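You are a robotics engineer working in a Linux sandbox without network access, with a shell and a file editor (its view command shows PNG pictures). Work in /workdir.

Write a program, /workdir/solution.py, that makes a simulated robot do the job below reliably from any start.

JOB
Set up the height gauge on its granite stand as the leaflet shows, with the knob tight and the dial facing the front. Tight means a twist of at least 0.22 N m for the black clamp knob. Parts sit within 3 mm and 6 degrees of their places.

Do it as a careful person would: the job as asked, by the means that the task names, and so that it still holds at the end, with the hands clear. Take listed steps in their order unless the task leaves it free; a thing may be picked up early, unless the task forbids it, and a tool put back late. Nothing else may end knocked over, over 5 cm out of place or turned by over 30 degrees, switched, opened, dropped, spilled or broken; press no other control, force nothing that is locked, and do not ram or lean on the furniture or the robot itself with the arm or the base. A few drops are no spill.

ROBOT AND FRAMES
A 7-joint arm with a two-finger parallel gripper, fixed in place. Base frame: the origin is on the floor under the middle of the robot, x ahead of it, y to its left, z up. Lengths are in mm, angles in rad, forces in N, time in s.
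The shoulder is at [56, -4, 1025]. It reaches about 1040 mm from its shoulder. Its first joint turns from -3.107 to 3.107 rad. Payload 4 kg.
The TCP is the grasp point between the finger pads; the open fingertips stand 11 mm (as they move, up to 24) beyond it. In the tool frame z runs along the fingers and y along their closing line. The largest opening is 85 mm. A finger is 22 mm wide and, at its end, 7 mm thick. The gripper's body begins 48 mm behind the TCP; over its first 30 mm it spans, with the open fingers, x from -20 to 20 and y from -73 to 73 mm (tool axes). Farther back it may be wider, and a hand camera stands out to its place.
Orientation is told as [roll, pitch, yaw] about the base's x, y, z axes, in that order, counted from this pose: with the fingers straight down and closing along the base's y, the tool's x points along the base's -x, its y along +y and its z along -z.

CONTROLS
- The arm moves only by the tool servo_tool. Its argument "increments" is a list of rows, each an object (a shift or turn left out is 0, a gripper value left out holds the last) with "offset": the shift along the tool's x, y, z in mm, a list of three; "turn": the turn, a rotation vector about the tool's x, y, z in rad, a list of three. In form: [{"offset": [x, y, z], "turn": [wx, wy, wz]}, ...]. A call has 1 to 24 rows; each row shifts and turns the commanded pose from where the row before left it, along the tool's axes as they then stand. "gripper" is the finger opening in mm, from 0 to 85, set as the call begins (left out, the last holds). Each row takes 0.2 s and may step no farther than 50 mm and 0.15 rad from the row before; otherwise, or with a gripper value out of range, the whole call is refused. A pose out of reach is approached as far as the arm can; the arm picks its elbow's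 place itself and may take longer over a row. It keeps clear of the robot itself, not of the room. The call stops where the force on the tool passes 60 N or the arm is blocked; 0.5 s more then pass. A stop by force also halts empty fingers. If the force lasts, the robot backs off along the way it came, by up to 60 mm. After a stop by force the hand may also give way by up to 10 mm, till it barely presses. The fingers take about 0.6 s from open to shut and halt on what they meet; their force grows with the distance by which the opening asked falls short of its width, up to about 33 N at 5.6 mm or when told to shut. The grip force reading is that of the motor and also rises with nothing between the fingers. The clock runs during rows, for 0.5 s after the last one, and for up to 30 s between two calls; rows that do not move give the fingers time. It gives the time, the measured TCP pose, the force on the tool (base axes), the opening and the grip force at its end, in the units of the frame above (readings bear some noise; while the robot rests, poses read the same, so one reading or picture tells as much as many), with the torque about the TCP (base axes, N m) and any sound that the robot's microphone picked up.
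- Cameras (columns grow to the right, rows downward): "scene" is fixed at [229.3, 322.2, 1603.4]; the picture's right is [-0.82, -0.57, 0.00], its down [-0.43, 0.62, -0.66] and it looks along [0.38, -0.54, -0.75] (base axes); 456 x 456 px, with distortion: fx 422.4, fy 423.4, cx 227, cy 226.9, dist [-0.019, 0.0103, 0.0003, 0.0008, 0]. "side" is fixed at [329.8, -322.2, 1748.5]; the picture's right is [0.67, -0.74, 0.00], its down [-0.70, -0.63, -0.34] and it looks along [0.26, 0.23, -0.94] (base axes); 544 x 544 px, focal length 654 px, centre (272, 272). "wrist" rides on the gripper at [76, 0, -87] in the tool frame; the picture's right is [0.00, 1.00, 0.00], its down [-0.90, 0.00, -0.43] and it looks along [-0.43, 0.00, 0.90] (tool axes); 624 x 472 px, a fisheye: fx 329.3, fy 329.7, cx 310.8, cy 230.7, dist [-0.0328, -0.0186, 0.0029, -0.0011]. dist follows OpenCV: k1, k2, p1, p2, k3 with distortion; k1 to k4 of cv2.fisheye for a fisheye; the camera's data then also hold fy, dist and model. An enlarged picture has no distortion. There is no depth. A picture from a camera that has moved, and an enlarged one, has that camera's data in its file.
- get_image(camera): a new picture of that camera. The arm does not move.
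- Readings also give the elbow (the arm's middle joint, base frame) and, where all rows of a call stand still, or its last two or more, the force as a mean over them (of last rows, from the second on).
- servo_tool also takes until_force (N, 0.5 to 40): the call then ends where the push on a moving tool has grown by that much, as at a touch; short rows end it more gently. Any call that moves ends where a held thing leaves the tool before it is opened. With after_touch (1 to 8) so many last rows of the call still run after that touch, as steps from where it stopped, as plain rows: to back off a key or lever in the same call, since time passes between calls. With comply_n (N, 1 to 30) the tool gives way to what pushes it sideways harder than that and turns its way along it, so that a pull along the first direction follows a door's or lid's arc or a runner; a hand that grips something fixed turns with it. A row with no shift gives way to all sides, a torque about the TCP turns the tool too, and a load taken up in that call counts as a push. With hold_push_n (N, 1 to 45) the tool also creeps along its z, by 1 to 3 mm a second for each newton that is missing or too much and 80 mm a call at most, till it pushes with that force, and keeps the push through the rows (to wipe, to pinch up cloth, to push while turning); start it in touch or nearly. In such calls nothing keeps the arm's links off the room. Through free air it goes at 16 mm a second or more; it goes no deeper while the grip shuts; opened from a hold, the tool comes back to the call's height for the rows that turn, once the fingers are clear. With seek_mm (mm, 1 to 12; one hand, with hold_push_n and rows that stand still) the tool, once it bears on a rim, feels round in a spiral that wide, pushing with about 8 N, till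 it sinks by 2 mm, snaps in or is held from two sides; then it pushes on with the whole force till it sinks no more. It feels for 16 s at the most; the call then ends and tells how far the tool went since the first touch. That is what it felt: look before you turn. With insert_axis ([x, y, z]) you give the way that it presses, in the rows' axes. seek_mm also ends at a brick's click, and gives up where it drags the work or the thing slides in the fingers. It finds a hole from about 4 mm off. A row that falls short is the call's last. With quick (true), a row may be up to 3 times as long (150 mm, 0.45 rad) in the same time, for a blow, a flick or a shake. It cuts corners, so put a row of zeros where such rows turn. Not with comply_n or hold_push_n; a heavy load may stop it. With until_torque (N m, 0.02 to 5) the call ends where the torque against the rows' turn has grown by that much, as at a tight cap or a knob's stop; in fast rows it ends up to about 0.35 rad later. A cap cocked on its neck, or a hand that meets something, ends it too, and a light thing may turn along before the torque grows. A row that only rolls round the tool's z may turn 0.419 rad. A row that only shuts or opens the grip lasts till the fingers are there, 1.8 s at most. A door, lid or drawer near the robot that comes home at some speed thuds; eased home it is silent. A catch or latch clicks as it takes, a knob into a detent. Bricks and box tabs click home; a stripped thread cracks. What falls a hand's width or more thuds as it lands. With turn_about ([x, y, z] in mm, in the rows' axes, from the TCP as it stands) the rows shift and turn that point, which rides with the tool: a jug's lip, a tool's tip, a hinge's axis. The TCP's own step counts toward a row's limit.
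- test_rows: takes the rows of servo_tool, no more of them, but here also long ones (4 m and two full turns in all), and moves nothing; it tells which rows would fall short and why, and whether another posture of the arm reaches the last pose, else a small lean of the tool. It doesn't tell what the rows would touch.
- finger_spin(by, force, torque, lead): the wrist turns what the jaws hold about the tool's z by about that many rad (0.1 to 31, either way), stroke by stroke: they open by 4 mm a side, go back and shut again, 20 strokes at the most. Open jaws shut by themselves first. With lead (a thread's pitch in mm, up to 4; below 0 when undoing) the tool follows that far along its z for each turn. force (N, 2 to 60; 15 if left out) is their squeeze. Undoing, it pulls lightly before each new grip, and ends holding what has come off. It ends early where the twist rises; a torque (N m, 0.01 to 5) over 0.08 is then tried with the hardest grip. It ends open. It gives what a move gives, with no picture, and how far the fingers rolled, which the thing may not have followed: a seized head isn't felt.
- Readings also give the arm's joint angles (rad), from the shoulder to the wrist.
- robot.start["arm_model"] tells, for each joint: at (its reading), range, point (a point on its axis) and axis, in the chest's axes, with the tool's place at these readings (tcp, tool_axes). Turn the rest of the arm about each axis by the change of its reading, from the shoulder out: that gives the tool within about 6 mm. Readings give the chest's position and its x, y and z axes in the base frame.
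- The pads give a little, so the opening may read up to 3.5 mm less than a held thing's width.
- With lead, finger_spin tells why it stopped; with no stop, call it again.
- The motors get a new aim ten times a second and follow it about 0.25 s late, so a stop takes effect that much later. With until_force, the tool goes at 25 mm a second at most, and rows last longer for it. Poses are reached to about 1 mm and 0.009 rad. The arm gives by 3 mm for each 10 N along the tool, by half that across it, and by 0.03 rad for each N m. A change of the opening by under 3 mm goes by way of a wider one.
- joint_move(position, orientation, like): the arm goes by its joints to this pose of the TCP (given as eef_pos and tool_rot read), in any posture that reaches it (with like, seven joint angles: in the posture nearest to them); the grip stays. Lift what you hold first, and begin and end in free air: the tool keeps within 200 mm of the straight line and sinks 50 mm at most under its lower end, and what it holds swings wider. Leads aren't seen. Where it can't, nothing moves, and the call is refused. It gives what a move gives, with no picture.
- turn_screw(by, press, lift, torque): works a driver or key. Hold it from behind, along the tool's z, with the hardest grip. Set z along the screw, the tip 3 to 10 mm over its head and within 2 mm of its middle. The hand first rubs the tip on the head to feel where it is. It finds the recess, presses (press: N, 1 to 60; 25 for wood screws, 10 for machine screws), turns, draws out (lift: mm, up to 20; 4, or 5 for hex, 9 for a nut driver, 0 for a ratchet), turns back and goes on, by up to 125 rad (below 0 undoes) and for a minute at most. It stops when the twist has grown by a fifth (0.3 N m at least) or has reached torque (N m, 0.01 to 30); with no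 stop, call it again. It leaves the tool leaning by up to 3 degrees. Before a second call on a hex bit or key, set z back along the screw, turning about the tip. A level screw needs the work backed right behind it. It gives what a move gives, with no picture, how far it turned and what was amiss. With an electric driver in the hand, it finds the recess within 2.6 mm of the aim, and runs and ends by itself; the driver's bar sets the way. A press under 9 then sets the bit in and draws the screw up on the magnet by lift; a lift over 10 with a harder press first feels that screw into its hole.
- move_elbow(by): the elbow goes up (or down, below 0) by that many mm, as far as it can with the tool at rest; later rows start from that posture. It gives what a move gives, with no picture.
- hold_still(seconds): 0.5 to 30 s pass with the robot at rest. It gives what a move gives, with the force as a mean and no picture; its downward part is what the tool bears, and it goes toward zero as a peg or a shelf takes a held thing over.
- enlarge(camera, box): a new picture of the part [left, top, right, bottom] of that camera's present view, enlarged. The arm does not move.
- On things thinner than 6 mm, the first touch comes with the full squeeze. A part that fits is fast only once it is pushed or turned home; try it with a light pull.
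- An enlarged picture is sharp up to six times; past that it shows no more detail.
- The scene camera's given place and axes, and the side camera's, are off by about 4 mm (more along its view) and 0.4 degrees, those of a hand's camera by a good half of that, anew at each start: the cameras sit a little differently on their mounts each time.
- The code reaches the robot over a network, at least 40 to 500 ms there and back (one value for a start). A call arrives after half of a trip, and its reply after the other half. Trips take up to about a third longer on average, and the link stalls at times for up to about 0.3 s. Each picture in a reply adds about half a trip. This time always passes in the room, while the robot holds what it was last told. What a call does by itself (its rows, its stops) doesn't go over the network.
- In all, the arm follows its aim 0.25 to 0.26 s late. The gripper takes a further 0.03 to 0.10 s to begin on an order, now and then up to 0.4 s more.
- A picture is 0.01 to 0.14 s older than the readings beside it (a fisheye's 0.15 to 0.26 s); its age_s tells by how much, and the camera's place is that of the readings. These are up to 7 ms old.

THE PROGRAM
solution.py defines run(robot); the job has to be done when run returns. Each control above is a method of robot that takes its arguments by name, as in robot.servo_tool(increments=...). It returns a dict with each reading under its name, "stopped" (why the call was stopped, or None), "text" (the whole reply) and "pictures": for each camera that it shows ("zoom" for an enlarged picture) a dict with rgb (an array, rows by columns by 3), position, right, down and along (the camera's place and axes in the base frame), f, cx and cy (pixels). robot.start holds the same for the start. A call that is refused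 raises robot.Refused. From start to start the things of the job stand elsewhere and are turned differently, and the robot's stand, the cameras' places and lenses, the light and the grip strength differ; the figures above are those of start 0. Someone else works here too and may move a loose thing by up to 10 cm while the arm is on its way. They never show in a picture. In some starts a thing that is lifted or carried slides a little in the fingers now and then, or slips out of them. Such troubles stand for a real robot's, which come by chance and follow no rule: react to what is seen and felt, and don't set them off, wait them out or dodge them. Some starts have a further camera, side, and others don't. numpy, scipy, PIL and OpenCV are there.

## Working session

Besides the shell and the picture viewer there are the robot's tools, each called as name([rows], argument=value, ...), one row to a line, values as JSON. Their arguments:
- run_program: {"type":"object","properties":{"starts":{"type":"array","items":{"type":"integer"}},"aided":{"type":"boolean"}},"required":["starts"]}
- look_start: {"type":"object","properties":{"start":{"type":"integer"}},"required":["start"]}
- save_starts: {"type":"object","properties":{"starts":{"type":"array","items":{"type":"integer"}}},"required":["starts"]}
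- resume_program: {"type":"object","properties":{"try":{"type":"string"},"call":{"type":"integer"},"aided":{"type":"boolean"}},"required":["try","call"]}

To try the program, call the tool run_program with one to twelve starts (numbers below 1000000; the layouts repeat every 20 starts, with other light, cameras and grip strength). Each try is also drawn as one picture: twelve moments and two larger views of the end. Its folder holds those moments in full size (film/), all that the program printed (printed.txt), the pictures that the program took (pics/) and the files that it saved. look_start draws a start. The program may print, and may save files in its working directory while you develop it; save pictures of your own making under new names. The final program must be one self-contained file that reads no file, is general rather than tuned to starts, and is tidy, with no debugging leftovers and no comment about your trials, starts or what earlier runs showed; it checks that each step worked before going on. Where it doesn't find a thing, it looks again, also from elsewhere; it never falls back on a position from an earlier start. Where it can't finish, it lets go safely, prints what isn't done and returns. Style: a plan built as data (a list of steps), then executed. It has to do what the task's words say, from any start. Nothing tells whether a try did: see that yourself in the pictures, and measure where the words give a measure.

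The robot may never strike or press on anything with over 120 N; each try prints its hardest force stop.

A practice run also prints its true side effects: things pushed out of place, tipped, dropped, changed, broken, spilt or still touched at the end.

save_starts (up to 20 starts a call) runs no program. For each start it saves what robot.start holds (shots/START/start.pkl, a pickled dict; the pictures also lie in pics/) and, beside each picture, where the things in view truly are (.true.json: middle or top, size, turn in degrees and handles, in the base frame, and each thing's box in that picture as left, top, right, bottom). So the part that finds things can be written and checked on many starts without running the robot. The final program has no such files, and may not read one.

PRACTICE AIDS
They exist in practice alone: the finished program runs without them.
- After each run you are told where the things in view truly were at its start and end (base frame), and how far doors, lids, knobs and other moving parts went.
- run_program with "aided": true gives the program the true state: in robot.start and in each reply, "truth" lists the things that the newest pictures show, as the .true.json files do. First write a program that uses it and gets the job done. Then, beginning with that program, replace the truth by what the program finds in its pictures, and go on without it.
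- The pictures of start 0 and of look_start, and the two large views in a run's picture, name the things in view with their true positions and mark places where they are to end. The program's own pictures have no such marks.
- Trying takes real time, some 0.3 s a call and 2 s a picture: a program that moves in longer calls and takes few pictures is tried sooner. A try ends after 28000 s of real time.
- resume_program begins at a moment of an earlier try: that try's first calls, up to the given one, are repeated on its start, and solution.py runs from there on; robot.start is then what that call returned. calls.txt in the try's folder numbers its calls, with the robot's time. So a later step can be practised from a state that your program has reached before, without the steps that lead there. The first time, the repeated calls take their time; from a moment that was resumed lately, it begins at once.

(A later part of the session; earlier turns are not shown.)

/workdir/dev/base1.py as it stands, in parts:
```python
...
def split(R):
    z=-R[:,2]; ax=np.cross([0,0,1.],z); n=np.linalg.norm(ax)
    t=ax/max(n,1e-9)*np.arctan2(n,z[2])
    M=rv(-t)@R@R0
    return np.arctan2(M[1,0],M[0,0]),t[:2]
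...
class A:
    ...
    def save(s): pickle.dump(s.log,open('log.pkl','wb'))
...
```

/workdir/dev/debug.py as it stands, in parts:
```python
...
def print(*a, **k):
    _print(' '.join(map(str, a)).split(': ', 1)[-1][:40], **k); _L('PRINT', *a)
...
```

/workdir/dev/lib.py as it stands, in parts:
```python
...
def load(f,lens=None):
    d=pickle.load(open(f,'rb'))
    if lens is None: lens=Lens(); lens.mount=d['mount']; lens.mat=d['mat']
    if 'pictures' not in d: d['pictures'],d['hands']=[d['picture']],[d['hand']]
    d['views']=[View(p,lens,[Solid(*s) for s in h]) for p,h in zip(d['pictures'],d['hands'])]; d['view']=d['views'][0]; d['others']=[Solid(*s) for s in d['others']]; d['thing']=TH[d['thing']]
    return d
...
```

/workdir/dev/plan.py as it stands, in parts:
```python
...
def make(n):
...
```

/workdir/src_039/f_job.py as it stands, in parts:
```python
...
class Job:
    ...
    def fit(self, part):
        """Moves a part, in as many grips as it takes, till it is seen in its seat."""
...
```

View /workdir/runs/042_start273/film.png

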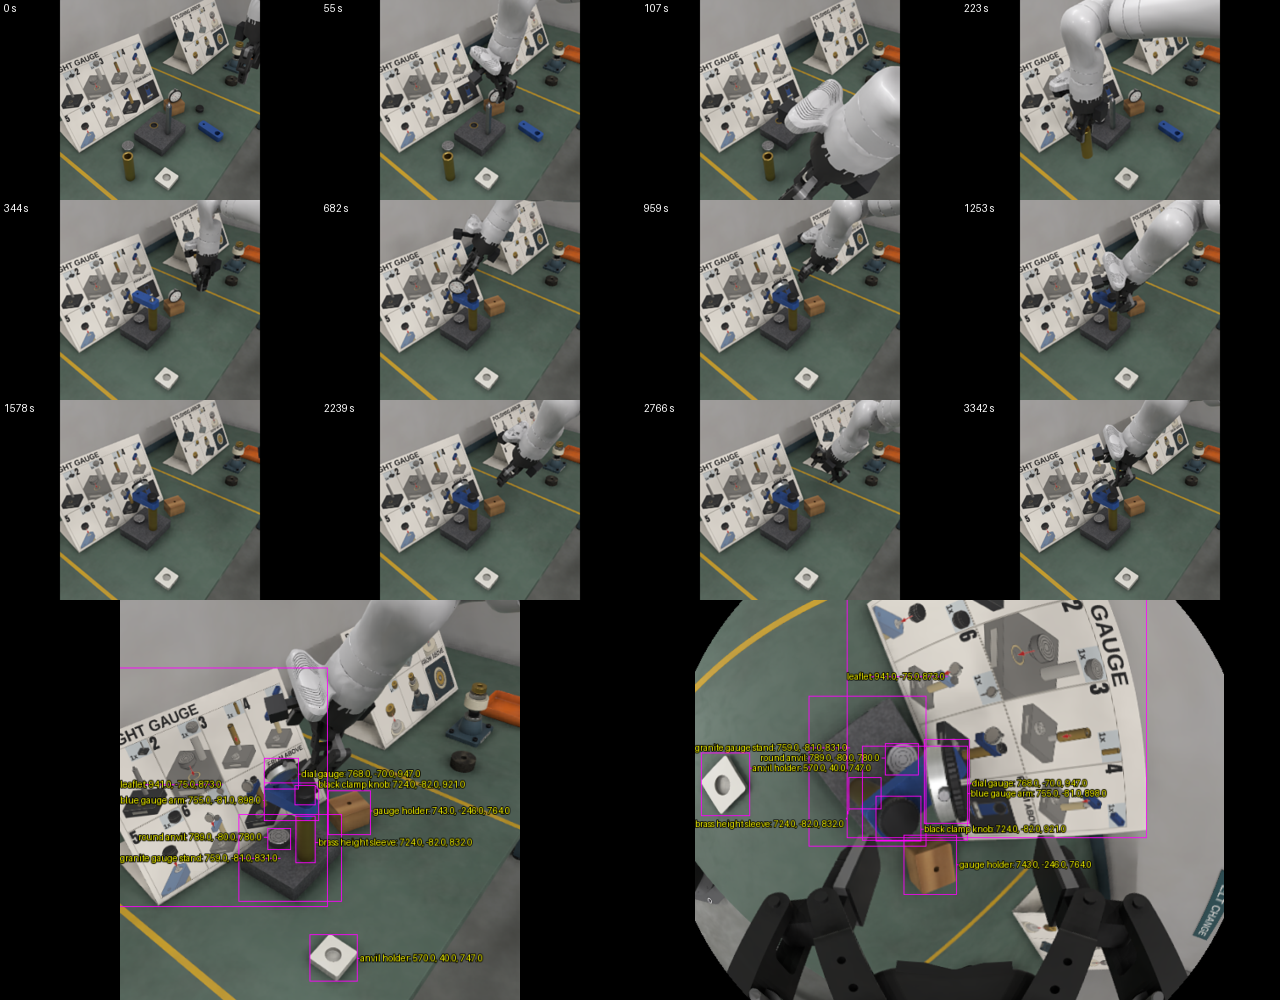

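```bash
cd /workdir; sed -n 373,492p runs/042_start273/log.txt | tr -s ' ' | cut -c1-230; python - <<'E'
exec(open('/workdir/dev/plan.py').read().split("if __name__")[0])
j=make(13); r=j.hand.reach; print(r.longest, r.shoulder, r.wrist)
E
```

```text
274 734.8 << plan_move cost 4.92 w 56 pick [791.37 -78.77 951.61 0.21 -0.33 3.69] [680.43 0.3 1.17 0.86] to 0.0 [790.21 -79.69 923.92] yaw 91.4 tilt 0.1 cpu 0.2
274 734.8 >> pick dial gauge
274 734.8 >> grip dial gauge
275 736.9 . servo_ ('increments', 3) ('gripper', 74.0) p [717.8, -66.6, 1037.8] F [1.7, 0.2, -0.2] T [0.02, 0.02, 0.04] w 74.7 j [-0.3, -0.3, 0.3, 0.6] 
276 739.8 . servo_ ('increments', 11) p [771.4, -90.6, 1003.4] F [-0.2, 0.0, 0.6] T [-0.02, -0.01, -0.04] w 74.7 j [-0.4, -0.3, -0.0, 1.2] 
278 740.9 fit dial gauge 0.76 n 201 [789.59 -79.45 923.94] yaw 121.6 tilt 0.1
279 742.4 . servo_ ('increments', 3) p [776.5, -86.7, 989.2] F [-0.8, 0.3, 0.3] T [0.0, 0.03, -0.05] w 74.7 j [-0.4, -0.3, -0.0, 1.2] 
280 743.3 . servo_ ('increments', 1) p [778.1, -87.4, 988.8] F [-0.1, -0.2, -0.2] T [-0.01, -0.04, -0.03] w 74.7 j [-0.3, -0.3, -0.0, 1.2] 
280 743.3 settled in 1 from [-1.99 -0.34 0.35] to [-0.39 -1.04 -0.05] [-0.01 -0.09 0.28] aim off [ 1.7 1.27 -0.18]
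281 745.9 . servo_ ('increments', 10) ('until_force', 6) p [791.7, -77.4, 952.8] F [0.0, 0.0, 0.6] T [-0.01, -0.02, -0.02] w 74.7 j [-0.3, -0.3, -0.0, 1.1] 
282 746.6 . servo_ ('increments', 1) p [791.2, -78.7, 952.0] F [0.2, 0.4, -0.2] T [0.02, 0.01, 0.03] w 74.7 j [-0.3, -0.3, -0.0, 1.1] 
282 746.6 settled in 1 from [0.13 0.87 0.87] to [-0.37 -0.43 0.07] [0.05 0.02 0.33] aim off [ 1.62 0.23 -0.74]
283 748.0 . servo_ ('increments', 3) ('gripper', 0.0) p [791.3, -78.4, 952.3] F [-0.2, 0.3, -0.5] T [0.04, -0.02, -0.01] w 55.6 j [-0.3, -0.3, -0.0, 1.1] 
283 748.0 >> lift
284 751.1 . servo_ ('increments', 12) ('until_force', 15) p [793.1, -78.5, 996.3] F [-0.4, -0.2, -1.8] T [0.01, -0.02, -0.03] w 55.6 j [-0.3, -0.3, -0.0, 1.3] 
286 752.2 load 0.77 n 230 bite 11 change [-3.07 -0.5 0.95] [ 1.66 -3.61 1.17] [788.53 -80.76 967.14] yaw 121.4 tilt 3.9
286 752.2 >> insert dial gauge 0.0
286 752.2 >> hover
287 755.3 . servo_ ('increments', 6) p [792.5, -79.5, 1032.6] F [-0.2, -0.4, -0.8] T [0.01, 0.0, 0.0] w 55.6 j [-0.3, -0.3, -0.0, 1.4] 
288 758.9 . servo_ ('increments', 15) p [792.9, -78.3, 1031.0] F [0.6, -0.3, -1.3] T [-0.01, 0.0, -0.02] w 55.6 j [-0.2, -0.1, 0.1, 1.0] 
290 760.0 load 0.76 n 226 bite 11 change [-0.02 0.04 0.1 ] [-0.01 -0.02 -0. ] [ 789.78 -78.89 1000.42] yaw 91.4 tilt 0.1
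291 760.0 fit granite stand 0.79 n 130 [760.01 -80.05 831.17] yaw 91.4 tilt 0.1
292 760.0 fit blue arm 0.75 n 40 [755.12 -81.23 898.16] yaw 92.4 tilt 0.1
292 760.0 >> lower dial gauge 46
292 760.0 settled in 0 from [0.26 0.75 0.19] to [0.26 0.75 0.19] [-0.02 0.25 0.01] aim off [ 0.13 -0.78 -0.3 ]
293 763.8 . servo_ ('increments', 9) ('until_force', 6) p [791.6, -79.2, 997.2] F [-0.1, 0.3, -0.1] T [-0.01, 0.01, 0.01] w 55.6 j [-0.2, -0.1, 0.1, 0.9] 
294 764.6 . servo_ ('increments', 1) p [792.7, -78.3, 996.9] F [-0.4, 0.2, -0.6] T [0.0, 0.0, 0.03] w 55.6 j [-0.2, -0.1, 0.1, 1.0] 
295 765.3 . servo_ ('increments', 1) p [793.0, -78.9, 996.8] F [0.3, 0.6, -2.6] T [-0.02, -0.01, -0.01] w 55.6 j [-0.2, -0.1, 0.1, 1.0] 
295 765.3 settled in 2 from [-1.14 -0.15 0.39] to [ 0.26 0.15 -0.01] [-0.02 0.25 0.01] aim off [ 0.72 -0.48 -0.34]
296 766.9 . servo_ ('increments', 4) ('until_force', 6) p [793.0, -78.6, 992.2] F [-0.5, 0.8, 0.7] T [-0.02, -0.05, 0.01] w 55.6 j [-0.2, -0.1, 0.1, 0.9] STOP
296 766.9 << lower False cpu 0.0
296 766.9 >> lift
297 767.9 . servo_ ('increments', 2) ('until_force', 15) p [793.2, -79.3, 999.2] F [0.3, 0.0, -1.9] T [0.01, 0.01, 0.01] w 55.6 j [-0.2, -0.1, 0.1, 0.9] 
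297 767.9 >> hover
298 769.6 . servo_ ('increments', 5) p [791.7, -79.7, 1033.5] F [0.6, 0.4, -1.0] T [0.0, 0.03, 0.02] w 55.6 j [-0.2, -0.1, 0.0, 1.0] 
300 770.7 load 0.78 n 232 bite 11 change [-0.04 -0.02 -0.03] [-0.02 -0.04 -0. ] [ 788.87 -80.06 1002.79] yaw 91.4 tilt 0.3
301 770.7 fit granite stand 0.74 n 119 [759.85 -80.27 831.15] yaw 91.2 tilt 0.1
302 770.7 fit blue arm 0.68 n 39 [755.23 -81.39 898.13] yaw 92.4 tilt 0.0
302 770.7 >> lower dial gauge 46
303 772.9 . servo_ ('increments', 1) p [792.9, -78.7, 1031.5] F [-0.4, 0.2, -0.7] T [-0.01, 0.03, -0.03] w 55.6 j [-0.2, -0.1, 0.1, 1.0] 
303 772.9 settled in 1 from [-0.63 -0.32 2.7 ] to [0.57 0.58 1.2 ] [-0.02 -0.13 0.18] aim off [-0.05 -0.14 -3.2 ]
304 775.3 . servo_ ('increments', 9) ('until_force', 6) p [793.5, -78.7, 995.7] F [-0.8, -0.2, -1.1] T [-0.01, 0.02, -0.03] w 55.6 j [-0.2, -0.1, 0.1, 0.9] 
305 776.0 . servo_ ('increments', 1) p [793.4, -78.6, 997.0] F [0.3, -0.5, -1.0] T [0.04, 0.01, 0.0] w 55.6 j [-0.2, -0.1, 0.1, 0.9] 
306 776.8 . servo_ ('increments', 1) p [792.8, -79.4, 997.7] F [-0.3, 0.0, -1.1] T [0.0, -0.01, 0.03] w 55.6 j [-0.2, -0.1, 0.1, 0.9] 
307 777.6 . servo_ ('increments', 1) p [792.3, -78.5, 997.1] F [-0.1, 0.7, -1.0] T [0.04, 0.01, -0.02] w 55.6 j [-0.2, -0.1, 0.1, 0.9] 
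308 778.4 . servo_ ('increments', 1) p [792.4, -78.5, 996.4] F [0.2, 0.6, -1.3] T [-0.02, -0.01, 0.01] w 55.6 j [-0.2, -0.1, 0.1, 0.9] 
309 779.1 . servo_ ('increments', 1) p [792.3, -80.0, 997.2] F [-0.1, 0.7, -1.2] T [-0.02, -0.02, -0.03] w 55.6 j [-0.2, -0.1, 0.1, 0.9] 
310 779.9 . servo_ ('increments', 1) p [791.7, -79.0, 996.5] F [0.3, 0.5, -1.6] T [0.01, 0.03, -0.02] w 55.6 j [-0.2, -0.1, 0.1, 0.9] 
310 779.9 settled in 6 from [ 1.17 0.58 -1.1 ] to [-0.63 0.28 -0.3 ] [-0.02 -0.13 0.18] aim off [-0.32 -0.88 -1.77]
311 781.4 . servo_ ('increments', 4) ('until_force', 6) p [792.0, -79.9, 992.0] F [-0.4, 0.0, 0.8] T [-0.02, 0.05, -0.03] w 55.6 j [-0.2, -0.1, 0.1, 0.9] STOP
311 781.4 << lower False cpu 0.0
311 781.4 >> lift
312 782.7 . servo_ ('increments', 2) ('until_force', 15) p [791.9, -79.6, 999.8] F [-0.5, 0.7, -1.4] T [-0.02, 0.0, 0.0] w 55.6 j [-0.2, -0.1, 0.0, 1.0] 
312 782.7 >> hover
313 784.5 . servo_ ('increments', 5) p [792.3, -79.1, 1030.8] F [0.1, 0.5, -1.3] T [-0.04, 0.02, -0.02] w 55.6 j [-0.2, -0.1, 0.0, 1.0] 
315 785.5 load 0.80 n 234 bite 11 change [-0.19 0.03 -0.55] [ 0.08 -1.5 -0.18] [ 789.13 -79.53 1000.51] yaw 91.5 tilt 1.6
316 785.5 fit granite stand 0.76 n 124 [759.88 -80.19 831.11] yaw 91.0 tilt 0.1
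317 785.5 fit blue arm 0.77 n 46 [755.41 -81.17 898.08] yaw 92.4 tilt 0.1
317 785.5 >> lower dial gauge 46
318 787.7 . servo_ ('increments', 1) p [791.7, -78.4, 1030.2] F [-0.5, 0.5, -1.3] T [-0.01, -0.03, -0.03] w 55.6 j [-0.2, -0.1, 0.0, 1.0] 
318 787.7 settled in 1 from [-2.57 -0.07 0.64] to [-1. 0.47 0.33] [-0.17 0.25 -0.01] aim off [ 0.93 -0.92 -0.29]
319 790.1 . servo_ ('increments', 9) ('until_force', 6) p [793.4, -78.9, 996.7] F [-0.4, -0.3, -1.0] T [0.03, -0.01, 0.01] w 55.6 j [-0.2, -0.1, 0.1, 0.9] 
319 790.1 settled in 0 from [ 0.54 -0.04 0.33] to [ 0.54 -0.04 0.33] [-0.17 0.37 -0.01] aim off [-0.77 -0.42 -0.29]
320 791.6 . servo_ ('increments', 4) ('until_force', 6) p [793.1, -79.1, 992.0] F [-0.1, -0.2, 1.5] T [-0.03, 0.04, 0.02] w 55.6 j [-0.2, -0.1, 0.1, 0.9] STOP
320 791.6 << lower False cpu 0.0
320 791.6 >> lift
321 792.6 . servo_ ('increments', 2) ('until_force', 15) p [792.1, -78.5, 999.2] F [-0.1, -0.5, -1.3] T [0.02, 0.0, -0.03] w 55.6 j [-0.2, -0.1, 0.0, 0.9] 
321 792.6 >> hover
322 794.5 . servo_ ('increments', 5) p [792.8, -79.6, 1029.3] F [0.7, -0.3, -1.1] T [0.01, -0.01, 0.02] w 55.6 j [-0.2, -0.1, 0.0, 1.0] 
324 795.6 load 0.82 n 238 bite 11 change [-0.2 -0.05 -0.24] [-0.04 -0.97 0.1 ] [789.82 -79.97 999.87] yaw 90.9 tilt 1.0
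325 795.6 fit granite stand 0.76 n 133 [759.59 -80.11 831.08] yaw 91.1 tilt 0.1
326 795.6 fit blue arm 0.77 n 37 [755.11 -81.14 898.03] yaw 92.3 tilt 0.1
326 795.6 >> lower dial gauge 46
327 797.8 . servo_ ('increments', 1) p [791.7, -78.6, 1029.9] F [0.0, -0.3, -1.2] T [0.0, 0.02, 0.03] w 55.6 j [-0.2, -0.1, 0.0, 1.0] 
327 797.8 settled in 1 from [-0.49 -0.62 0.1 ] to [-0.72 1.05 0.15] [ 0.32 0.42 -0.24] aim off [-0.22 -0.4 -0.01]
328 800.2 . servo_ ('increments', 9) ('until_force', 6) p [791.1, -80.1, 995.6] F [-0.6, -0.6, -1.5] T [-0.02, -0.03, -0.02] w 55.6 j [-0.2, -0.1, 0.0, 0.9] 
329 801.0 . servo_ ('increments', 1) p [792.0, -79.7, 996.9] F [-0.2, -0.3, -1.0] T [-0.01, 0.01, 0.01] w 55.6 j [-0.2, -0.1, 0.0, 0.9] 
330 801.8 . servo_ ('increments', 1) p [792.2, -79.6, 996.8] F [0.4, 0.6, -0.5] T [0.04, 0.01, 0.0] w 55.6 j [-0.2, -0.1, 0.0, 0.9] 
331 802.5 . servo_ ('increments', 1) p [792.4, -79.6, 996.3] F [0.6, 0.1, -0.6] T [-0.01, 0.01, -0.01] w 55.6 j [-0.2, -0.1, 0.0, 0.9] 
332 803.3 . servo_ ('increments', 1) p [791.5, -78.8, 995.7] F [-0.4, -0.1, -0.2] T [0.01, -0.01, -0.02] w 55.6 j [-0.2, -0.1, 0.0, 0.9] 
332 803.3 settled in 4 from [-1.49 -0.46 -0.64] to [-0.4 0.28 -0.57] [-0.07 0.06 -0.23] aim off [-0.15 1.23 0.49]
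333 804.8 . servo_ ('increments', 4) ('until_force', 6) p [792.2, -78.6, 991.8] F [-1.0, -0.4, -0.5] T [-0.04, 0.0, -0.02] w 55.6 j [-0.2, -0.1, 0.0, 0.8] STOP
333 804.8 << lower False cpu 0.0
333 804.8 >> lift
334 805.8 . servo_ ('increments', 2) ('until_force', 15) p [791.9, -78.5, 999.7] F [0.1, 1.1, -1.5] T [0.02, -0.03, 0.0] w 55.6 j [-0.2, -0.1, 0.0, 0.9] 
334 805.8 >> hover
335 807.6 . servo_ ('increments', 5) p [792.2, -79.5, 1029.6] F [-0.7, 0.3, -1.5] T [-0.03, 0.0, -0.01] w 55.6 j [-0.2, -0.1, 0.0, 0.9] 
337 808.6 load 0.74 n 215 bite 11 change [ 0.21 -0. -0.03] [-0.03 -0.18 0.02] [790.1 -79.91 999.13] yaw 91.4 tilt 0.1
338 808.6 fit granite stand 0.85 n 151 [759.91 -80.31 831.06] yaw 91.0 tilt 0.2
339 808.6 fit blue arm 0.76 n 32 [755.28 -80.4 898. ] yaw 90.9 tilt 0.2
339 808.6 >> lower dial gauge 46
339 808.6 settled in 0 from [ 0.32 -0.31 -0.53] to [ 0.32 -0.31 -0.53] [-0.12 0.17 0.23] aim off [-0.49 0.23 0.67]
340 812.5 . servo_ ('increments', 9) ('until_force', 6) p [791.5, -80.4, 994.4] F [-0.3, 0.0, -0.7] T [0.03, 0.02, -0.03] w 55.6 j [-0.2, -0.1, 0.0, 0.8] 
341 813.2 . servo_ ('increments', 1) p [792.2, -79.7, 995.4] F [0.1, -0.2, -1.0] T [0.02, -0.02, 0.03] w 55.6 j [-0.2, -0.1, 0.0, 0.8] 
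342 814.0 . servo_ ('increments', 1) p [791.9, -78.9, 996.8] F [-0.6, 0.1, -0.2] T [0.04, -0.03, 0.02] w 55.6 j [-0.2, -0.1, 0.0, 0.8] 
342 814.0 settled in 2 from [-0.48 -1.31 -1.73] to [0.08 0.19 0.67] [-0.11 0.05 0.35] aim off [0.14 0.94 1.02]
343 815.6 . servo_ ('increments', 4) ('until_force', 6) p [793.2, -78.1, 991.8] F [-0.7, -0.7, -0.6] T [0.04, 0.02, 0.0] w 55.6 j [-0.2, -0.1, 0.0, 0.8] STOP
343 815.6 << lower False cpu 0.0
343 815.6 >> lift
344 816.6 . servo_ ('increments', 2) ('until_force', 15) p [791.9, -78.9, 1000.0] F [0.6, -0.4, -1.7] T [-0.04, 0.0, 0.01] w 55.6 j [-0.2, -0.1, 0.0, 0.9] 
344 816.6 >> put_down
344 816.6 >> hover
344 816.6 >> let_go
345 818.8 . servo_ ('increments', 24) ('until_force', 3) p [792.5, -78.7, 991.7] F [-1.1, 0.5, 1.5] T [0.04, 0.02, 0.02] w 55.6 j [-0.2, -0.1, 0.0, 0.8] STOP
345 818.8 >> release
346 820.3 . servo_ ('increments', 3) ('gripper', 73.6) p [791.8, -79.2, 991.8] F [0.2, -0.9, -0.1] T [0.0, -0.01, 0.02] w 73.5 j [-0.2, -0.1, 0.0, 0.8] 
347 821.9 . servo_ ('increments', 5) p [765.7, -77.7, 1038.5] F [0.4, -0.1, 0.1] T [0.0, 0.05, -0.01] w 73.5 j [-0.2, -0.1, 0.0, 0.9] 
347 821.9 >> find dial gauge
348 825.6 . servo_ ('increments', 15) p [716.6, -67.2, 1074.9] F [-0.1, 0.7, -0.3] T [0.01, 0.02, 0.0] w 73.5 j [-0.3, -0.3, 0.3, 0.8] 
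350 826.7 FIT FAILED dial gauge 0.18 n 54 [790.33 -79.26 961.87] yaw 91.4 tilt 0.2
350 826.7 >> examine dial gauge
351 831.2 . servo_ ('increments', 17) p [691.3, -84.7, 1119.5] F [0.0, 0.0, -1.0] T [0.01, 0.01, 0.0] w 73.5 j [-0.2, -0.1, 0.0, 0.8] 
352 835.1 . servo_ ('increments', 17) p [665.5, -103.0, 1162.9] F [0.4, -0.1, -0.9] T [-0.01, 0.03, -0.03] w 73.5 j [-0.1, 0.2, -0.1, 0.9] 
355 840.5 . servo_ ('increments', 17) p [670.6, -66.3, 1163.5] F [0.2, 0.1, -0.4] T [0.03, 0.0, -0.03] w 73.5 j [-0.1, -0.1, 0.0, 0.9] 
356 844.4 . servo_ ('increments', 17) p [675.2, -29.2, 1165.1] F [-0.4, 0.0, -0.6] T [-0.03, -0.03, 0.01] w 73.5 j [-0.2, -0.3, 0.2, 1.0] 
358 845.5 recognise dial gauge 2 share 0.39 merit 1.21 [768.49 -73.16 939.91] yaw -179.1 tilt 85.5 cpu 27.9
358 845.5 >> search dial gauge
358 845.5 >> has_dropped_in dial gauge
359 876.1 . servo_ ('increments', 9) p [716.6, -70.0, 1036.6] F [-0.6, -0.8, -0.1] T [-0.01, 0.02, 0.01] w 73.5 j [-0.3, -0.2, 0.2, 0.6] 
361 877.2 FIT FAILED dial gauge 0.24 n 61 [789.66 -79.75 923.79] yaw 91.0 tilt 0.2
735.1904093185858 [  60.2    0.1 1025. ] 309.50006462034867
```

```bash
cd /workdir/runs/042_start273; ls f2[789]* f3[0-4]* | tr '\n' ' '; python - <<'E'
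from PIL import Image
import glob
fs=[glob.glob(p)[0] for p in ('f278*fit.jpg','f286*load.jpg','f290*load.jpg','f292*fit.jpg','f315*load.jpg','f337*load.jpg')]
W=Image.new('RGB',(1800,1200))
for i,f in enumerate(fs): W.paste(Image.open(f),(i%3*600,i//3*600))
W.save('/tmp/m.png')
E
cd /workdir; grep -n "DIAL" src/b_things.py; grep -n "^DIAL = " -B12 -A22 src/b_things.py; grep -n "ROLLING\|IN_HAND\|UNMOVED" src/c_vision.py
```

```text
f274_gauge_fit.jpg f278_gauge_fit.jpg f286_gauge_load.jpg f290_gauge_load.jpg f291_stand_fit.jpg f292_arm_fit.jpg f300_gauge_load.jpg f301_stand_fit.jpg f302_arm_fit.jpg f315_gauge_load.jpg f316_stand_fit.jpg f317_arm_fit.jpg f324_gauge_load.jpg f325_stand_fit.jpg f326_arm_fit.jpg f337_gauge_load.jpg f338_stand_fit.jpg f339_arm_fit.jpg 87:SOCKET, COLUMN, DIAL_HOLE = shift(y=-30), shift(y=35), shift(y=-65)
124:        arc(4.33, z, DIAL_HOLE, spacing=1.2))],
126:    marks=[rod(9.5, -0.1, 24.1, "hole", shift(y=-1)), rod(4.4, -0.1, 24.1, "hole", DIAL_HOLE)],
138:DIAL = Thing(
126-    marks=[rod(9.5, -0.1, 24.1, "hole", shift(y=-1)), rod(4.4, -0.1, 24.1, "hole", DIAL_HOLE)],
127-    grips=[(shift(y=y, z=12) @ roll @ turn(UP * side * PI / 2), width, [(8, 0), (5, 0), (2, 0)]) for side in (-1, 1)
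128-           for y, roll, width in ((-18, HERE, 34), (-50, HERE, 34), (-31, shift(x=10) @ turn(Y * PI / 2), 24))],
129-    twin=turn(Y * PI, UP * 12))
130-
131-KNOB = Thing(
132-    "black knob",
133-    [rod(17, 6, 19, "dark"), rod(14.5, 19, 22, "dark"), rod(11.5, 0, 6, "dark")],
134-    [arc(14.4, 22), arc(16.75, 19.1), arc(17, 6.3), arc(11.5, 0)],
135-    rests=round_rests(0.76), paint="dark", outlined=[0],
136-    grips=[(shift(z=12), 34, [(7, 0), (4, 0)] + CORNERS), (shift(z=11) @ FACING, 22, [(9, 0)])])
137-
138:DIAL = Thing(
139-    "dial gauge",
140-    [rod(28, 3.6, 9.6, "dark", FACING), rod(26, -8.8, 3.6, "steel", FACING), rod(3.5, 25, 35),
141-     rod(7, -31.5, -25), rod(4, -57.5, -31.5), rod(2, -71.5, -57.5)],
142-    [arc(radius, z, FACING, bright=bright, spacing=3) for radius, z, bright in
143-     ((27.6, 9.6, 0), (28, 3.9, 0), (26, 2.3, 0), (26, -7.5, 0), (24.45, -9, 0), (24.7, 9.3, 1), (1.5, 10, -1))]
144-    + [arc(2.8, 35), arc(3.5, 34.2), arc(6.9, -31.5), line((-1, 0, -71.5), (1, 0, -71.5), spacing=0.5)],
145-    rests=[(UP * 0, 36, 79.5), (X * PI / 2, 36), (-X * PI / 2, 36), (Y * 1.19, 36), (-Y * 1.19, 36),
146-           (UP * 0, 36, 31.5)],
147-    paint="shiny", outlined=[0, 1, 2, 3, 4, 5],
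148-    marks=[rod(24.6, 9, 9.7, "steel", FACING), rod(3, -70, -26, "shiny")],
149-    grips=[(shift(z=4) @ turn(UP * heading), 19, [(12, 0), (6, 0)]) for heading in (0, PI)]
150-    + [(shift(y=y) @ turn(UP * side * PI / 2), width, bites) for side in (-1, 1) for y, width, bites in
151-       ((-6.8, 56, [(9, 0), (6, 0)]), (1.3, 52, [(3, 0)] + CORNERS))])
152-
153-HOLDER = Thing(
154-    "gauge holder",
155-    [box((-35, 35), (-30, 30), (0, 48), "wood")],
156-    box_edges((-35, 35), (-30, 30), [0.3, 47.8], 6),
157-    rests=[(UP * 0, 36)], paint="wood", marks=[rod(5, 47, 48.1)])
158-
159-TILE = Thing(
160-    "anvil holder",
247:IN_HAND = (5, 0.5, 5, 0.015, 0.1, 0.015)
248:ROLLING = (5, 0.5, 5, 0.05, 0.1, 0.05)
249:UNMOVED = (0.5, 0.5, 0.5, 0.005, 0.005, 0.005)
```

View /tmp/m.png

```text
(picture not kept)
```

```bash
cd /workdir; ./build.sh final; diff solution.py dev/final_039.py; grep -a -c "lower False" runs/0[23]*_start*/log.txt 2>/dev/null | grep -v ":0" | tr '\n' ' '; sed -n 236,330p src/c_vision.py
```

```text
1979 solution.py
1232c1232
<         and not from some directions.  It stands farther off where there is no room at the wished distance."""
---
>         and not from some directions."""
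1248,1249d1247
<         if distance < 350:
<             return self.viewpoint(thing, pose, 1.4 * distance, roll, lean, not_from)
runs/020_start67/log.txt:1 runs/021_start80/log.txt:1 runs/023_start92/log.txt:4 runs/037_start222/log.txt:4             step = np.linalg.solve(weighted @ rows + np.diag(play ** -2.0), weighted @ gaps - gone / play ** 2)
        gone += step
        pose = axes @ twist(step[:6]) @ inverse(axes) @ pose
        if mount_play:
            lens.mount = lens.mount @ twist(step[6:])
    return pose


SCATTER = np.r_[np.zeros((1, 6)), np.random.default_rng(0).uniform(-1, 1, (2500, 6))]
ON_FLOOR = (20, 20, 0.3, 0.002, 0.002, 0.5)
LOOSE = (20, 20, 2, 0.1, 0.1, 0.5)
IN_HAND = (5, 0.5, 5, 0.015, 0.1, 0.015)
ROLLING = (5, 0.5, 5, 0.05, 0.1, 0.05)
UNMOVED = (0.5, 0.5, 0.5, 0.005, 0.005, 0.005)
FREE = (20, 20, 20, 0.5, 0.5, 0.5)

Fit = namedtuple("Fit", "merit share pose")
NO_FIT = Fit(0, 0, None)


def best_of(fits):
    return max(fits, key=lambda fit: fit.merit, default=NO_FIT)


def unless_beaten(kept, fits):
    """Keeps a fit unless another is clearly better."""
    best = best_of(fits)
    return best if best.merit > 1.05 * kept.merit else kept


def explore(views, thing, pose, axes, reach, blur, others=(), count=2):
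    """Shifts and turns a pose within a reach; gives those whose edges run best along the pictures'."""
    twists = SCATTER * reach
    turns = Rotation.from_rotvec(twists[:, 3:]).as_matrix().transpose(0, 2, 1) @ axes[:3, :3].T
    origins, scores = place(axes, twists[:, None, :3]), np.zeros(len(twists))
    for view in views:
        points, tangents, _ = thing.edges(pose, view.eye)
        keep = np.flatnonzero(view.shows(points, others))
        if len(keep) >= 10:
            keep = keep[::len(keep) // 100 + 1]
            field = cv2.GaussianBlur(view.field, (0, 0), blur / view.pixel_size(points.mean(0)))
            moved = place(inverse(axes), points[keep]) @ turns + origins
            run = unit(view.project(moved + tangents[keep] @ axes[:3, :3] @ turns * 0.1) - view.project(moved))
            cosine, sine = np.moveaxis(view.sample(field, moved), -1, 0)
            scores += (cosine * (run[..., 0] ** 2 - run[..., 1] ** 2) + sine * 2 * run.prod(-1)).mean(1)
    poses, size = [], np.r_[[1] * 3, [thing.radius / 2] * 3]
    for _ in range(count):
        best = twists[scores.argmax()]
        poses.append(axes @ twist(best) @ inverse(axes) @ pose)
        scores[np.linalg.norm((twists - best) * size, axis=1) < 3 * blur] = -np.inf
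    return poses


def polish(views, thing, pose, axes, play, others=()):
    """Fits a pose that is nearly right, and rates it."""
    pose = fit_edges(views, thing, pose, axes, play, others, (2, 2, 1.5, 1.5, 1, 1, 0.7))
    share, hits = edge_quality(views, thing, pose, others)
    return Fit(share * hits ** 0.3, share, pose)


def refit(views, thing, pose, others, play=LOOSE, leeway=6):
    """Finds a resting thing close to a known pose."""
    axes = frame(thing.centre(pose))
    poses = explore(views, thing, pose, axes, (leeway, leeway, 0, 0, 0, 0.13), 0.7, others)
    kept, *fits = (polish(views, thing, near, axes, play, others) for near in [pose] + poses)
    return unless_beaten(kept, fits)


def refit_freely(views, thing, pose, others):
    """Finds a thing that looks as at the pose in the first view, but may be nearer, farther or aslant."""
    along = unit(thing.centre(pose) - views[0].eye)
    axes = frame(thing.centre(pose)) @ turn(swing(-UP, along))
    fits = []
    for rough in explore(views, thing, pose, axes, (4, 4, 35, 0.6, 0.6, 0.15), 2, others, 3):
        axes = frame(thing.centre(rough))
        near, = explore(views, thing, rough, axes, (3, 3, 5, 0.15, 0.15, 0.1), 1, others, 1)
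        fits.append(polish(views, thing, near, axes, FREE, others))
    return best_of(fits)


def likely_poses(views, thing, spot, floor):
    """The resting poses whose looks fit best, a few for each way to rest."""
    guesses, kept = match_looks(thing, views, spot, floor), []
    for guess in guesses:
        alike = [other.pose for other in kept if other.kind == guess.kind]
        if (guess.colour > 0.45 and guess.merit > guesses[0].merit - 0.25 and len(alike) < 3
                and all(apart(guess.pose, other)[1] > 0.3 for other in alike)):
            kept.append(guess)
    return kept


def find_stem(views, pose, others):
    """Fits a dial gauge that lies flat, trying either side up and every heading of its stem."""
    poses = [pose]
    for side in (pose, pose @ turn(UP * PI, Y * -0.5)):
```

```bash
cd /workdir; sed -n 1,86p src/b_things.py; sed -n 175,235p src/c_vision.py; grep -a "calibrate" runs/042_start273/log.txt; ls runs/042_start273/pics | wc -l; ls runs/042_start273/pics | sed -n 100,130p | tr '\n' ' '; cat dev/lib.py | head -30
```

```text
# ---------------------------------------------------------------- the things

class Thing:
    """The shape of a thing, in its own frame.

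    solids stand for its bulk, marks are holes and patches on them, curves are
    its edges, and the cylinders in outlined show an outline too.  rests are the
    ways it can lie, each as (turn, number of headings that look different[,
    height of the origin]).  twin turns it over into its own shape.  paint is the
    colour to look for.  A grip is (frame with y along the closing line, width,
    bites); a bite tells how far the fingertips pass the frame's origin, and how far
    to the side of it the middle of the pads lies.
    """

    def __init__(self, name, solids, curves, rests, paint, marks=(), outlined=(), grips=(), twin=None):
        self.name, self.solids, self.marks = name, solids, list(marks)
        self.curves, self.outlined = np.vstack(curves), [solids[i] for i in outlined]
        self.paint, self.grips, self.twins = paint, grips, [HERE] + ([] if twin is None else [twin])
        self.is_round = rests[0][1] == 1
        self.skin = np.vstack([solid.skin(5) for solid in solids])
        self.middle = (self.skin.min(0) + self.skin.max(0)) / 2
        self.radius = np.linalg.norm(self.skin - self.middle, axis=1).max()
        self.rests = [(shift(z=height[0]) @ turn(vector) if height else self.on(turn(vector), 0), headings)
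                      for vector, headings, *height in rests]

    def on(self, pose, floor):
        """The pose, raised or lowered till the thing touches the floor."""
        return raised(pose, floor - place(pose, self.skin)[:, 2].min())

    def carrying(self, parts):
        """The thing with parts on it, each given with its pose."""
        whole = copy.copy(self)
        for part, pose in parts:
            curves = np.c_[place(pose, part.curves[:, :3]), part.curves[:, 3:6] @ pose[:3, :3].T, part.curves[:, 6]]
            whole.curves, whole.solids = np.vstack([whole.curves, curves]), whole.solids + part.at(pose)
        return whole

    def at(self, pose):
        return [solid.moved(pose) for solid in self.solids]

    def centre(self, pose):
        return place(pose, self.middle)

    def tidied(self, pose):
        """The same shape in the same place: the right way up and, if round, with its y level."""
        pose = max((pose @ twin for twin in self.twins), key=lambda twin: twin[2, 2])
        return pose @ turn(UP * np.arctan2(-pose[2, 1], -pose[2, 0])) if self.is_round else pose

    def alike(self, pose, model):
        """The same shape in the same place, with its frame turned as nearly as can be like a model."""
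        pose = min((pose @ twin for twin in self.twins), key=lambda twin: -twin[:3, 2] @ model[:3, 2])
        step = inverse(pose) @ model
        spin = np.arctan2(step[1, 0] - step[0, 1], step[0, 0] + step[1, 1])
        return pose @ turn(UP * spin) if self.is_round else pose

    def laid(self, pose, floor):
        """The way to rest on a floor that is nearest to a pose."""
        pose = self.tidied(pose)
        rest, pose = max(((rest, pose @ twin) for rest, _ in self.rests for twin in self.twins),
                         key=lambda pair: pair[0][2, :3] @ pair[1][2, :3])
        pose = turn(swing(pose[:3, :3] @ rest[2, :3], UP), self.centre(pose)) @ pose
        return raised(pose, floor + rest[2, 3] - pose[2, 3])

    def edges(self, pose, eye):
        """Points, tangents and bright sides of the edges that the thing itself leaves in sight."""
        eye = place(inverse(pose), eye)
        curves = np.vstack([self.curves] + [c for s in self.outlined for c in s.outline(eye)])
        curves = curves[in_sight(curves[:, :3], eye, self.solids)]
        return place(pose, curves[:, :3]), curves[:, 3:6] @ pose[:3, :3].T, curves[:, 6]


def in_sight(points, eye, solids, shrink=0.7):
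    reach = np.linalg.norm(points - eye, axis=1)
    rays = (points - eye) / reach[:, None]
    seen = np.ones(len(points), bool)
    for solid in solids:
        seen &= solid.depth(eye, rays, shrink) > reach
    return seen


def round_rests(lean):
    """A mushroom stands on its stalk, on its head or on its rim, or leans on stalk and rim."""
    return [(UP * 0, 1), (Y * PI, 1), (Y * PI / 2, 24), (Y * lean, 24)]


            pose = frame(centres.reshape(-1, 3)[best] - middle) @ pose
            guesses.append(Guess(merits[best], colours[best], pose, kind))
    return sorted(guesses, key=lambda guess: -guess.merit)


def edge_gaps(view, thing, pose, window, others):
    """For the thing's edge points in sight: their normals, how far off the picture has
    an edge along these, and whether it has one within the window."""
    points, tangents, bright = thing.edges(pose, view.eye)
    normals = np.cross(tangents, unit(points - view.eye))
    keep = view.shows(points, others) & (np.linalg.norm(normals, axis=1) > 0.2)
    points, normals, bright = points[keep], unit(normals[keep]), bright[keep]
    if not len(points):
        return points, normals, np.zeros(0), np.zeros(0, bool)
    step = np.maximum(view.pixel_size(points) * 0.7, window / 15)
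    offsets = np.arange(-18, 19) * step[:, None]
    profile = view.sample(view.smooth, points[:, None] + normals[:, None] * offsets[..., None])
    change = profile[:, 2:] - profile[:, :-2]
    slope = np.linalg.norm(change, axis=2) * (change.sum(2) * bright[:, None] >= 0)
    before, here, after = slope[:, :-2], slope[:, 1:-1], slope[:, 2:]
    offsets = offsets[:, 2:-2]
    is_peak = (here >= before) & (here > after) & (np.abs(offsets) < window + step[:, None])
    peaks = np.sqrt(here) * is_peak * np.exp(-(offsets / window) ** 2)
    pick = np.arange(len(points)), peaks.argmax(1)
    a, b, c = before[pick], here[pick], after[pick]
    gaps = offsets[pick] + step * np.clip(0.5 * (a - c) / np.minimum(a - 2 * b + c, -1e-6), -0.5, 0.5)
    return points, normals, gaps, (peaks[pick] > 0) & (b > 4)


def edge_quality(views, thing, pose, others=()):
    """The share and the number of the edge points in sight that lie on an edge of the pictures."""
    found = [edge_gaps(view, thing, pose, 1.2, others)[2:] for view in views]
    hits = np.concatenate([seen & (np.abs(gaps) < 0.45) for gaps, seen in found])
    return hits.sum() / max(len(hits), 30 * len(views)), hits.sum()


def leverage(points, normals, axes):
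    """How far points move along their normals with shifts and turns about some axes."""
    return np.c_[normals @ axes[:3, :3], np.cross(points - axes[:3, 3], normals) @ axes[:3, :3]]


def fit_edges(views, thing, pose, axes, play, others=(), windows=(3, 2, 1.5, 1, 0.7, 0.6), mount_play=None):
    """Moves the pose till the thing's edges lie on those of the pictures.

    play tells how freely it shifts along and turns about the given axes.  With
    mount_play the camera's mounting is corrected too.
    """
    lens = views[0].lens
    play = np.r_[play, mount_play] if mount_play else np.array(play)
    gone = np.zeros(len(play))
    for window in windows:
        rows, gaps = [], []
        for view in views:
            points, normals, gap, seen = edge_gaps(view, thing, pose, window, others)
            both = np.c_[leverage(points, normals, axes), -leverage(points, normals, view.pose)]
            rows.append(both[seen, :len(play)])
            gaps.append(gap[seen])
        rows, gaps = np.vstack(rows), np.concatenate(gaps)
        step = np.zeros(len(play))
        for scale in (0.6, 0.4, 0.3, 0.25, 0.25):
            weighted = rows.T * 6 / (1 + ((gaps - rows @ step) / (scale * window)) ** 2) ** 2
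 20  108.4 >> calibrate
 35  137.2 << calibrate mount [ 1.44 -2.18 -0.1 ] [-0.23 -0.16  0.42] bench 740.00 [759.47 -80.57 831.  ] yaw 91.5 tilt 0.1 cpu 2.1
410
282_zoom.png 287_zoom.json 287_zoom.png 293_zoom.json 293_zoom.png 297_zoom.json 297_zoom.png 298_zoom.json 298_zoom.png 299_zoom.json 299_zoom.png 311_zoom.json 311_zoom.png 315_zoom.json 315_zoom.png 320_zoom.json 320_zoom.png 328_zoom.json 328_zoom.png 333_zoom.json 333_zoom.png 334_zoom.json 334_zoom.png 335_zoom.json 335_zoom.png 349_zoom.json 349_zoom.png 354_zoom.json 354_zoom.png 358_zoom.json 358_zoom.png import pickle,sys,time,glob
exec(''.join(open(f'/workdir/src/{n}.py').read() for n in ('a_geometry','b_things','c_vision','d_motion','e_grips','f_job')))
from PIL import Image
np.set_printoptions(suppress=True,linewidth=200,precision=2)
TH={t.name:t for t in (STAND,ANVIL,ARM,KNOB,DIAL,SLEEVE,HOLDER,TILE)}
def load(f,lens=None):
    d=pickle.load(open(f,'rb'))
    if lens is None: lens=Lens(); lens.mount=d['mount']; lens.mat=d['mat']
    if 'pictures' not in d: d['pictures'],d['hands']=[d['picture']],[d['hand']]
    d['views']=[View(p,lens,[Solid(*s) for s in h]) for p,h in zip(d['pictures'],d['hands'])]; d['view']=d['views'][0]; d['others']=[Solid(*s) for s in d['others']]; d['thing']=TH[d['thing']]
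    return d
def six(p): return '%s %s'%(p[:3,3],1000*rotation_vector(p))
def draw(view,thing,pose,others=(),im=None):
    im=np.array(view.picture['rgb']).copy() if im is None else im
    pts,n,g,seen=edge_gaps(view,thing,pose,1.2,others)
    for p,ok in zip(view.project(pts),seen&(np.abs(g)<.45)): cv2.circle(im,(int(p[0]*16),int(p[1]*16)),18,(0,255,0) if ok else (255,0,0),-1,cv2.LINE_AA,4)
    return im
def show(ims,cols=3,w=500,name='a'):
    ims=[cv2.resize(i,(w,w),interpolation=cv2.INTER_AREA) for i in ims]
    while len(ims)%cols: ims.append(ims[0]*0)
    Image.fromarray(np.vstack([np.hstack(ims[i:i+cols]) for i in range(0,len(ims),cols)])).save(f'/workdir/pics/{name}.png')
import json
def pic(f):
    p=json.load(open(f[:-4]+'.json')); p['rgb']=np.array(Image.open(f).convert('RGB')); return p
```

```bash
cd /workdir/runs/042_start273; ls pics | grep png | sed -n 55,100p | tr '\n' ' '; echo; grep -n enlarge calls.txt | awk '$1+0>305 && $1+0<375' | tr '\n' ' '; cat pics/358_zoom.json | head -c 600; grep -n "class View" -A48 ../../src/c_vision.py ../../src/a_geometry.py | cut -d- -f3- | head -70
```

```text
299_zoom.png 311_zoom.png 315_zoom.png 320_zoom.png 328_zoom.png 333_zoom.png 334_zoom.png 335_zoom.png 349_zoom.png 354_zoom.png 358_zoom.png 366_zoom.png 371_zoom.png 372_zoom.png 373_zoom.png 381_zoom.png 382_zoom.png 383_zoom.png 396_zoom.png 397_zoom.png 398_zoom.png 405_zoom.png 406_zoom.png 407_zoom.png 419_zoom.png 420_zoom.png 421_zoom.png 432_zoom.png 436_zoom.png 441_zoom.png 444_zoom.png 447_wrist.png 448_zoom.png 452_zoom.png 456_zoom.png 459_zoom.png 464_zoom.png 467_wrist.png 468_zoom.png 472_zoom.png 476_zoom.png 479_zoom.png 482_zoom.png 486_wrist.png 487_zoom.png 490_zoom.png 
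308:308 734.9 s enlarge 312:312 741.0 s enlarge 320:320 752.3 s enlarge 324:324 760.0 s enlarge 325:325 760.9 s enlarge 326:326 761.2 s enlarge 334:334 770.8 s enlarge 335:335 771.6 s enlarge 336:336 772.0 s enlarge 349:349 785.6 s enlarge 350:350 786.5 s enlarge 351:351 786.8 s enlarge 358:358 795.7 s enlarge 359:359 796.5 s enlarge 360:360 796.8 s enlarge 371:371 808.7 s enlarge 372:372 809.6 s enlarge 373:373 809.9 s enlarge {"position": [802.9, -72.0, 1112.6], "right": [0.5291, -0.8485, -0.0092], "down": [-0.8473, -0.5289, 0.0484], "along": [-0.0459, -0.0179, -0.9987], "f": 1275.5, "cx": 304.7, "cy": 241.2, "age_s": 0.19}../../src/c_vision.py:12:class View:
    """One picture of the hand camera, with the solids of the hand that stand in it."""

    def __init__(self, picture, lens, hand):
        self.picture, self.lens, self.hand = picture, lens, hand
        self.rgb = np.asarray(picture["rgb"], np.float32)
        vivid = 2.5 * self.rgb - 1.5 * self.rgb.mean(2, keepdims=True)  # grey on green makes a faint edge
        self.smooth = cv2.GaussianBlur(vivid, (0, 0), 1.0)
        u, _, vt = np.linalg.svd(np.c_[picture["right"], picture["down"], picture["along"]])
        self.given = frame(picture["position"], u @ vt)

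    @property
    def pose(self):
        return self.given @ self.lens.mount

    @property
    def eye(self):
        return self.pose[:3, 3]

    def pixel_size(self, points):
        return np.linalg.norm(points - self.eye, axis=-1) / self.picture["f"]

    def project(self, points):
        return project(self.picture, place(inverse(self.pose), points))

    def sample(self, image, points):
        pixels = self.project(points).astype(np.float32)
        return cv2.remap(image, pixels[..., 0], pixels[..., 1], cv2.INTER_LINEAR,
                         borderMode=cv2.BORDER_REPLICATE)

    def shows(self, points, others=()):
        """Which points are inside the picture and hidden neither by the hand nor by others."""
        pixels = self.project(points)
        inside = ((pixels > 3) & (pixels < np.array(self.rgb.shape[1::-1]) - 4)).all(1)
        return (inside & in_sight(points, self.eye, self.hand, 0)
                & in_sight(points, self.eye, others, 0.3))

    def field(self):
        return edge_field(self.smooth)

    def paints(self, grid, blur):
        """How well each point of a grid, seen with a blur in mm, fits each paint."""
        sigma = blur / self.pixel_size(grid.mean((0, 1)))
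        colours = np.log(self.sample(cv2.GaussianBlur(self.rgb, (0, 0), sigma), grid) + 6)
        shown = self.shows(grid.reshape(-1, 3)).reshape(grid.shape[:2])
        return paints_of(colours - self.lens.mat, shown), shown
```

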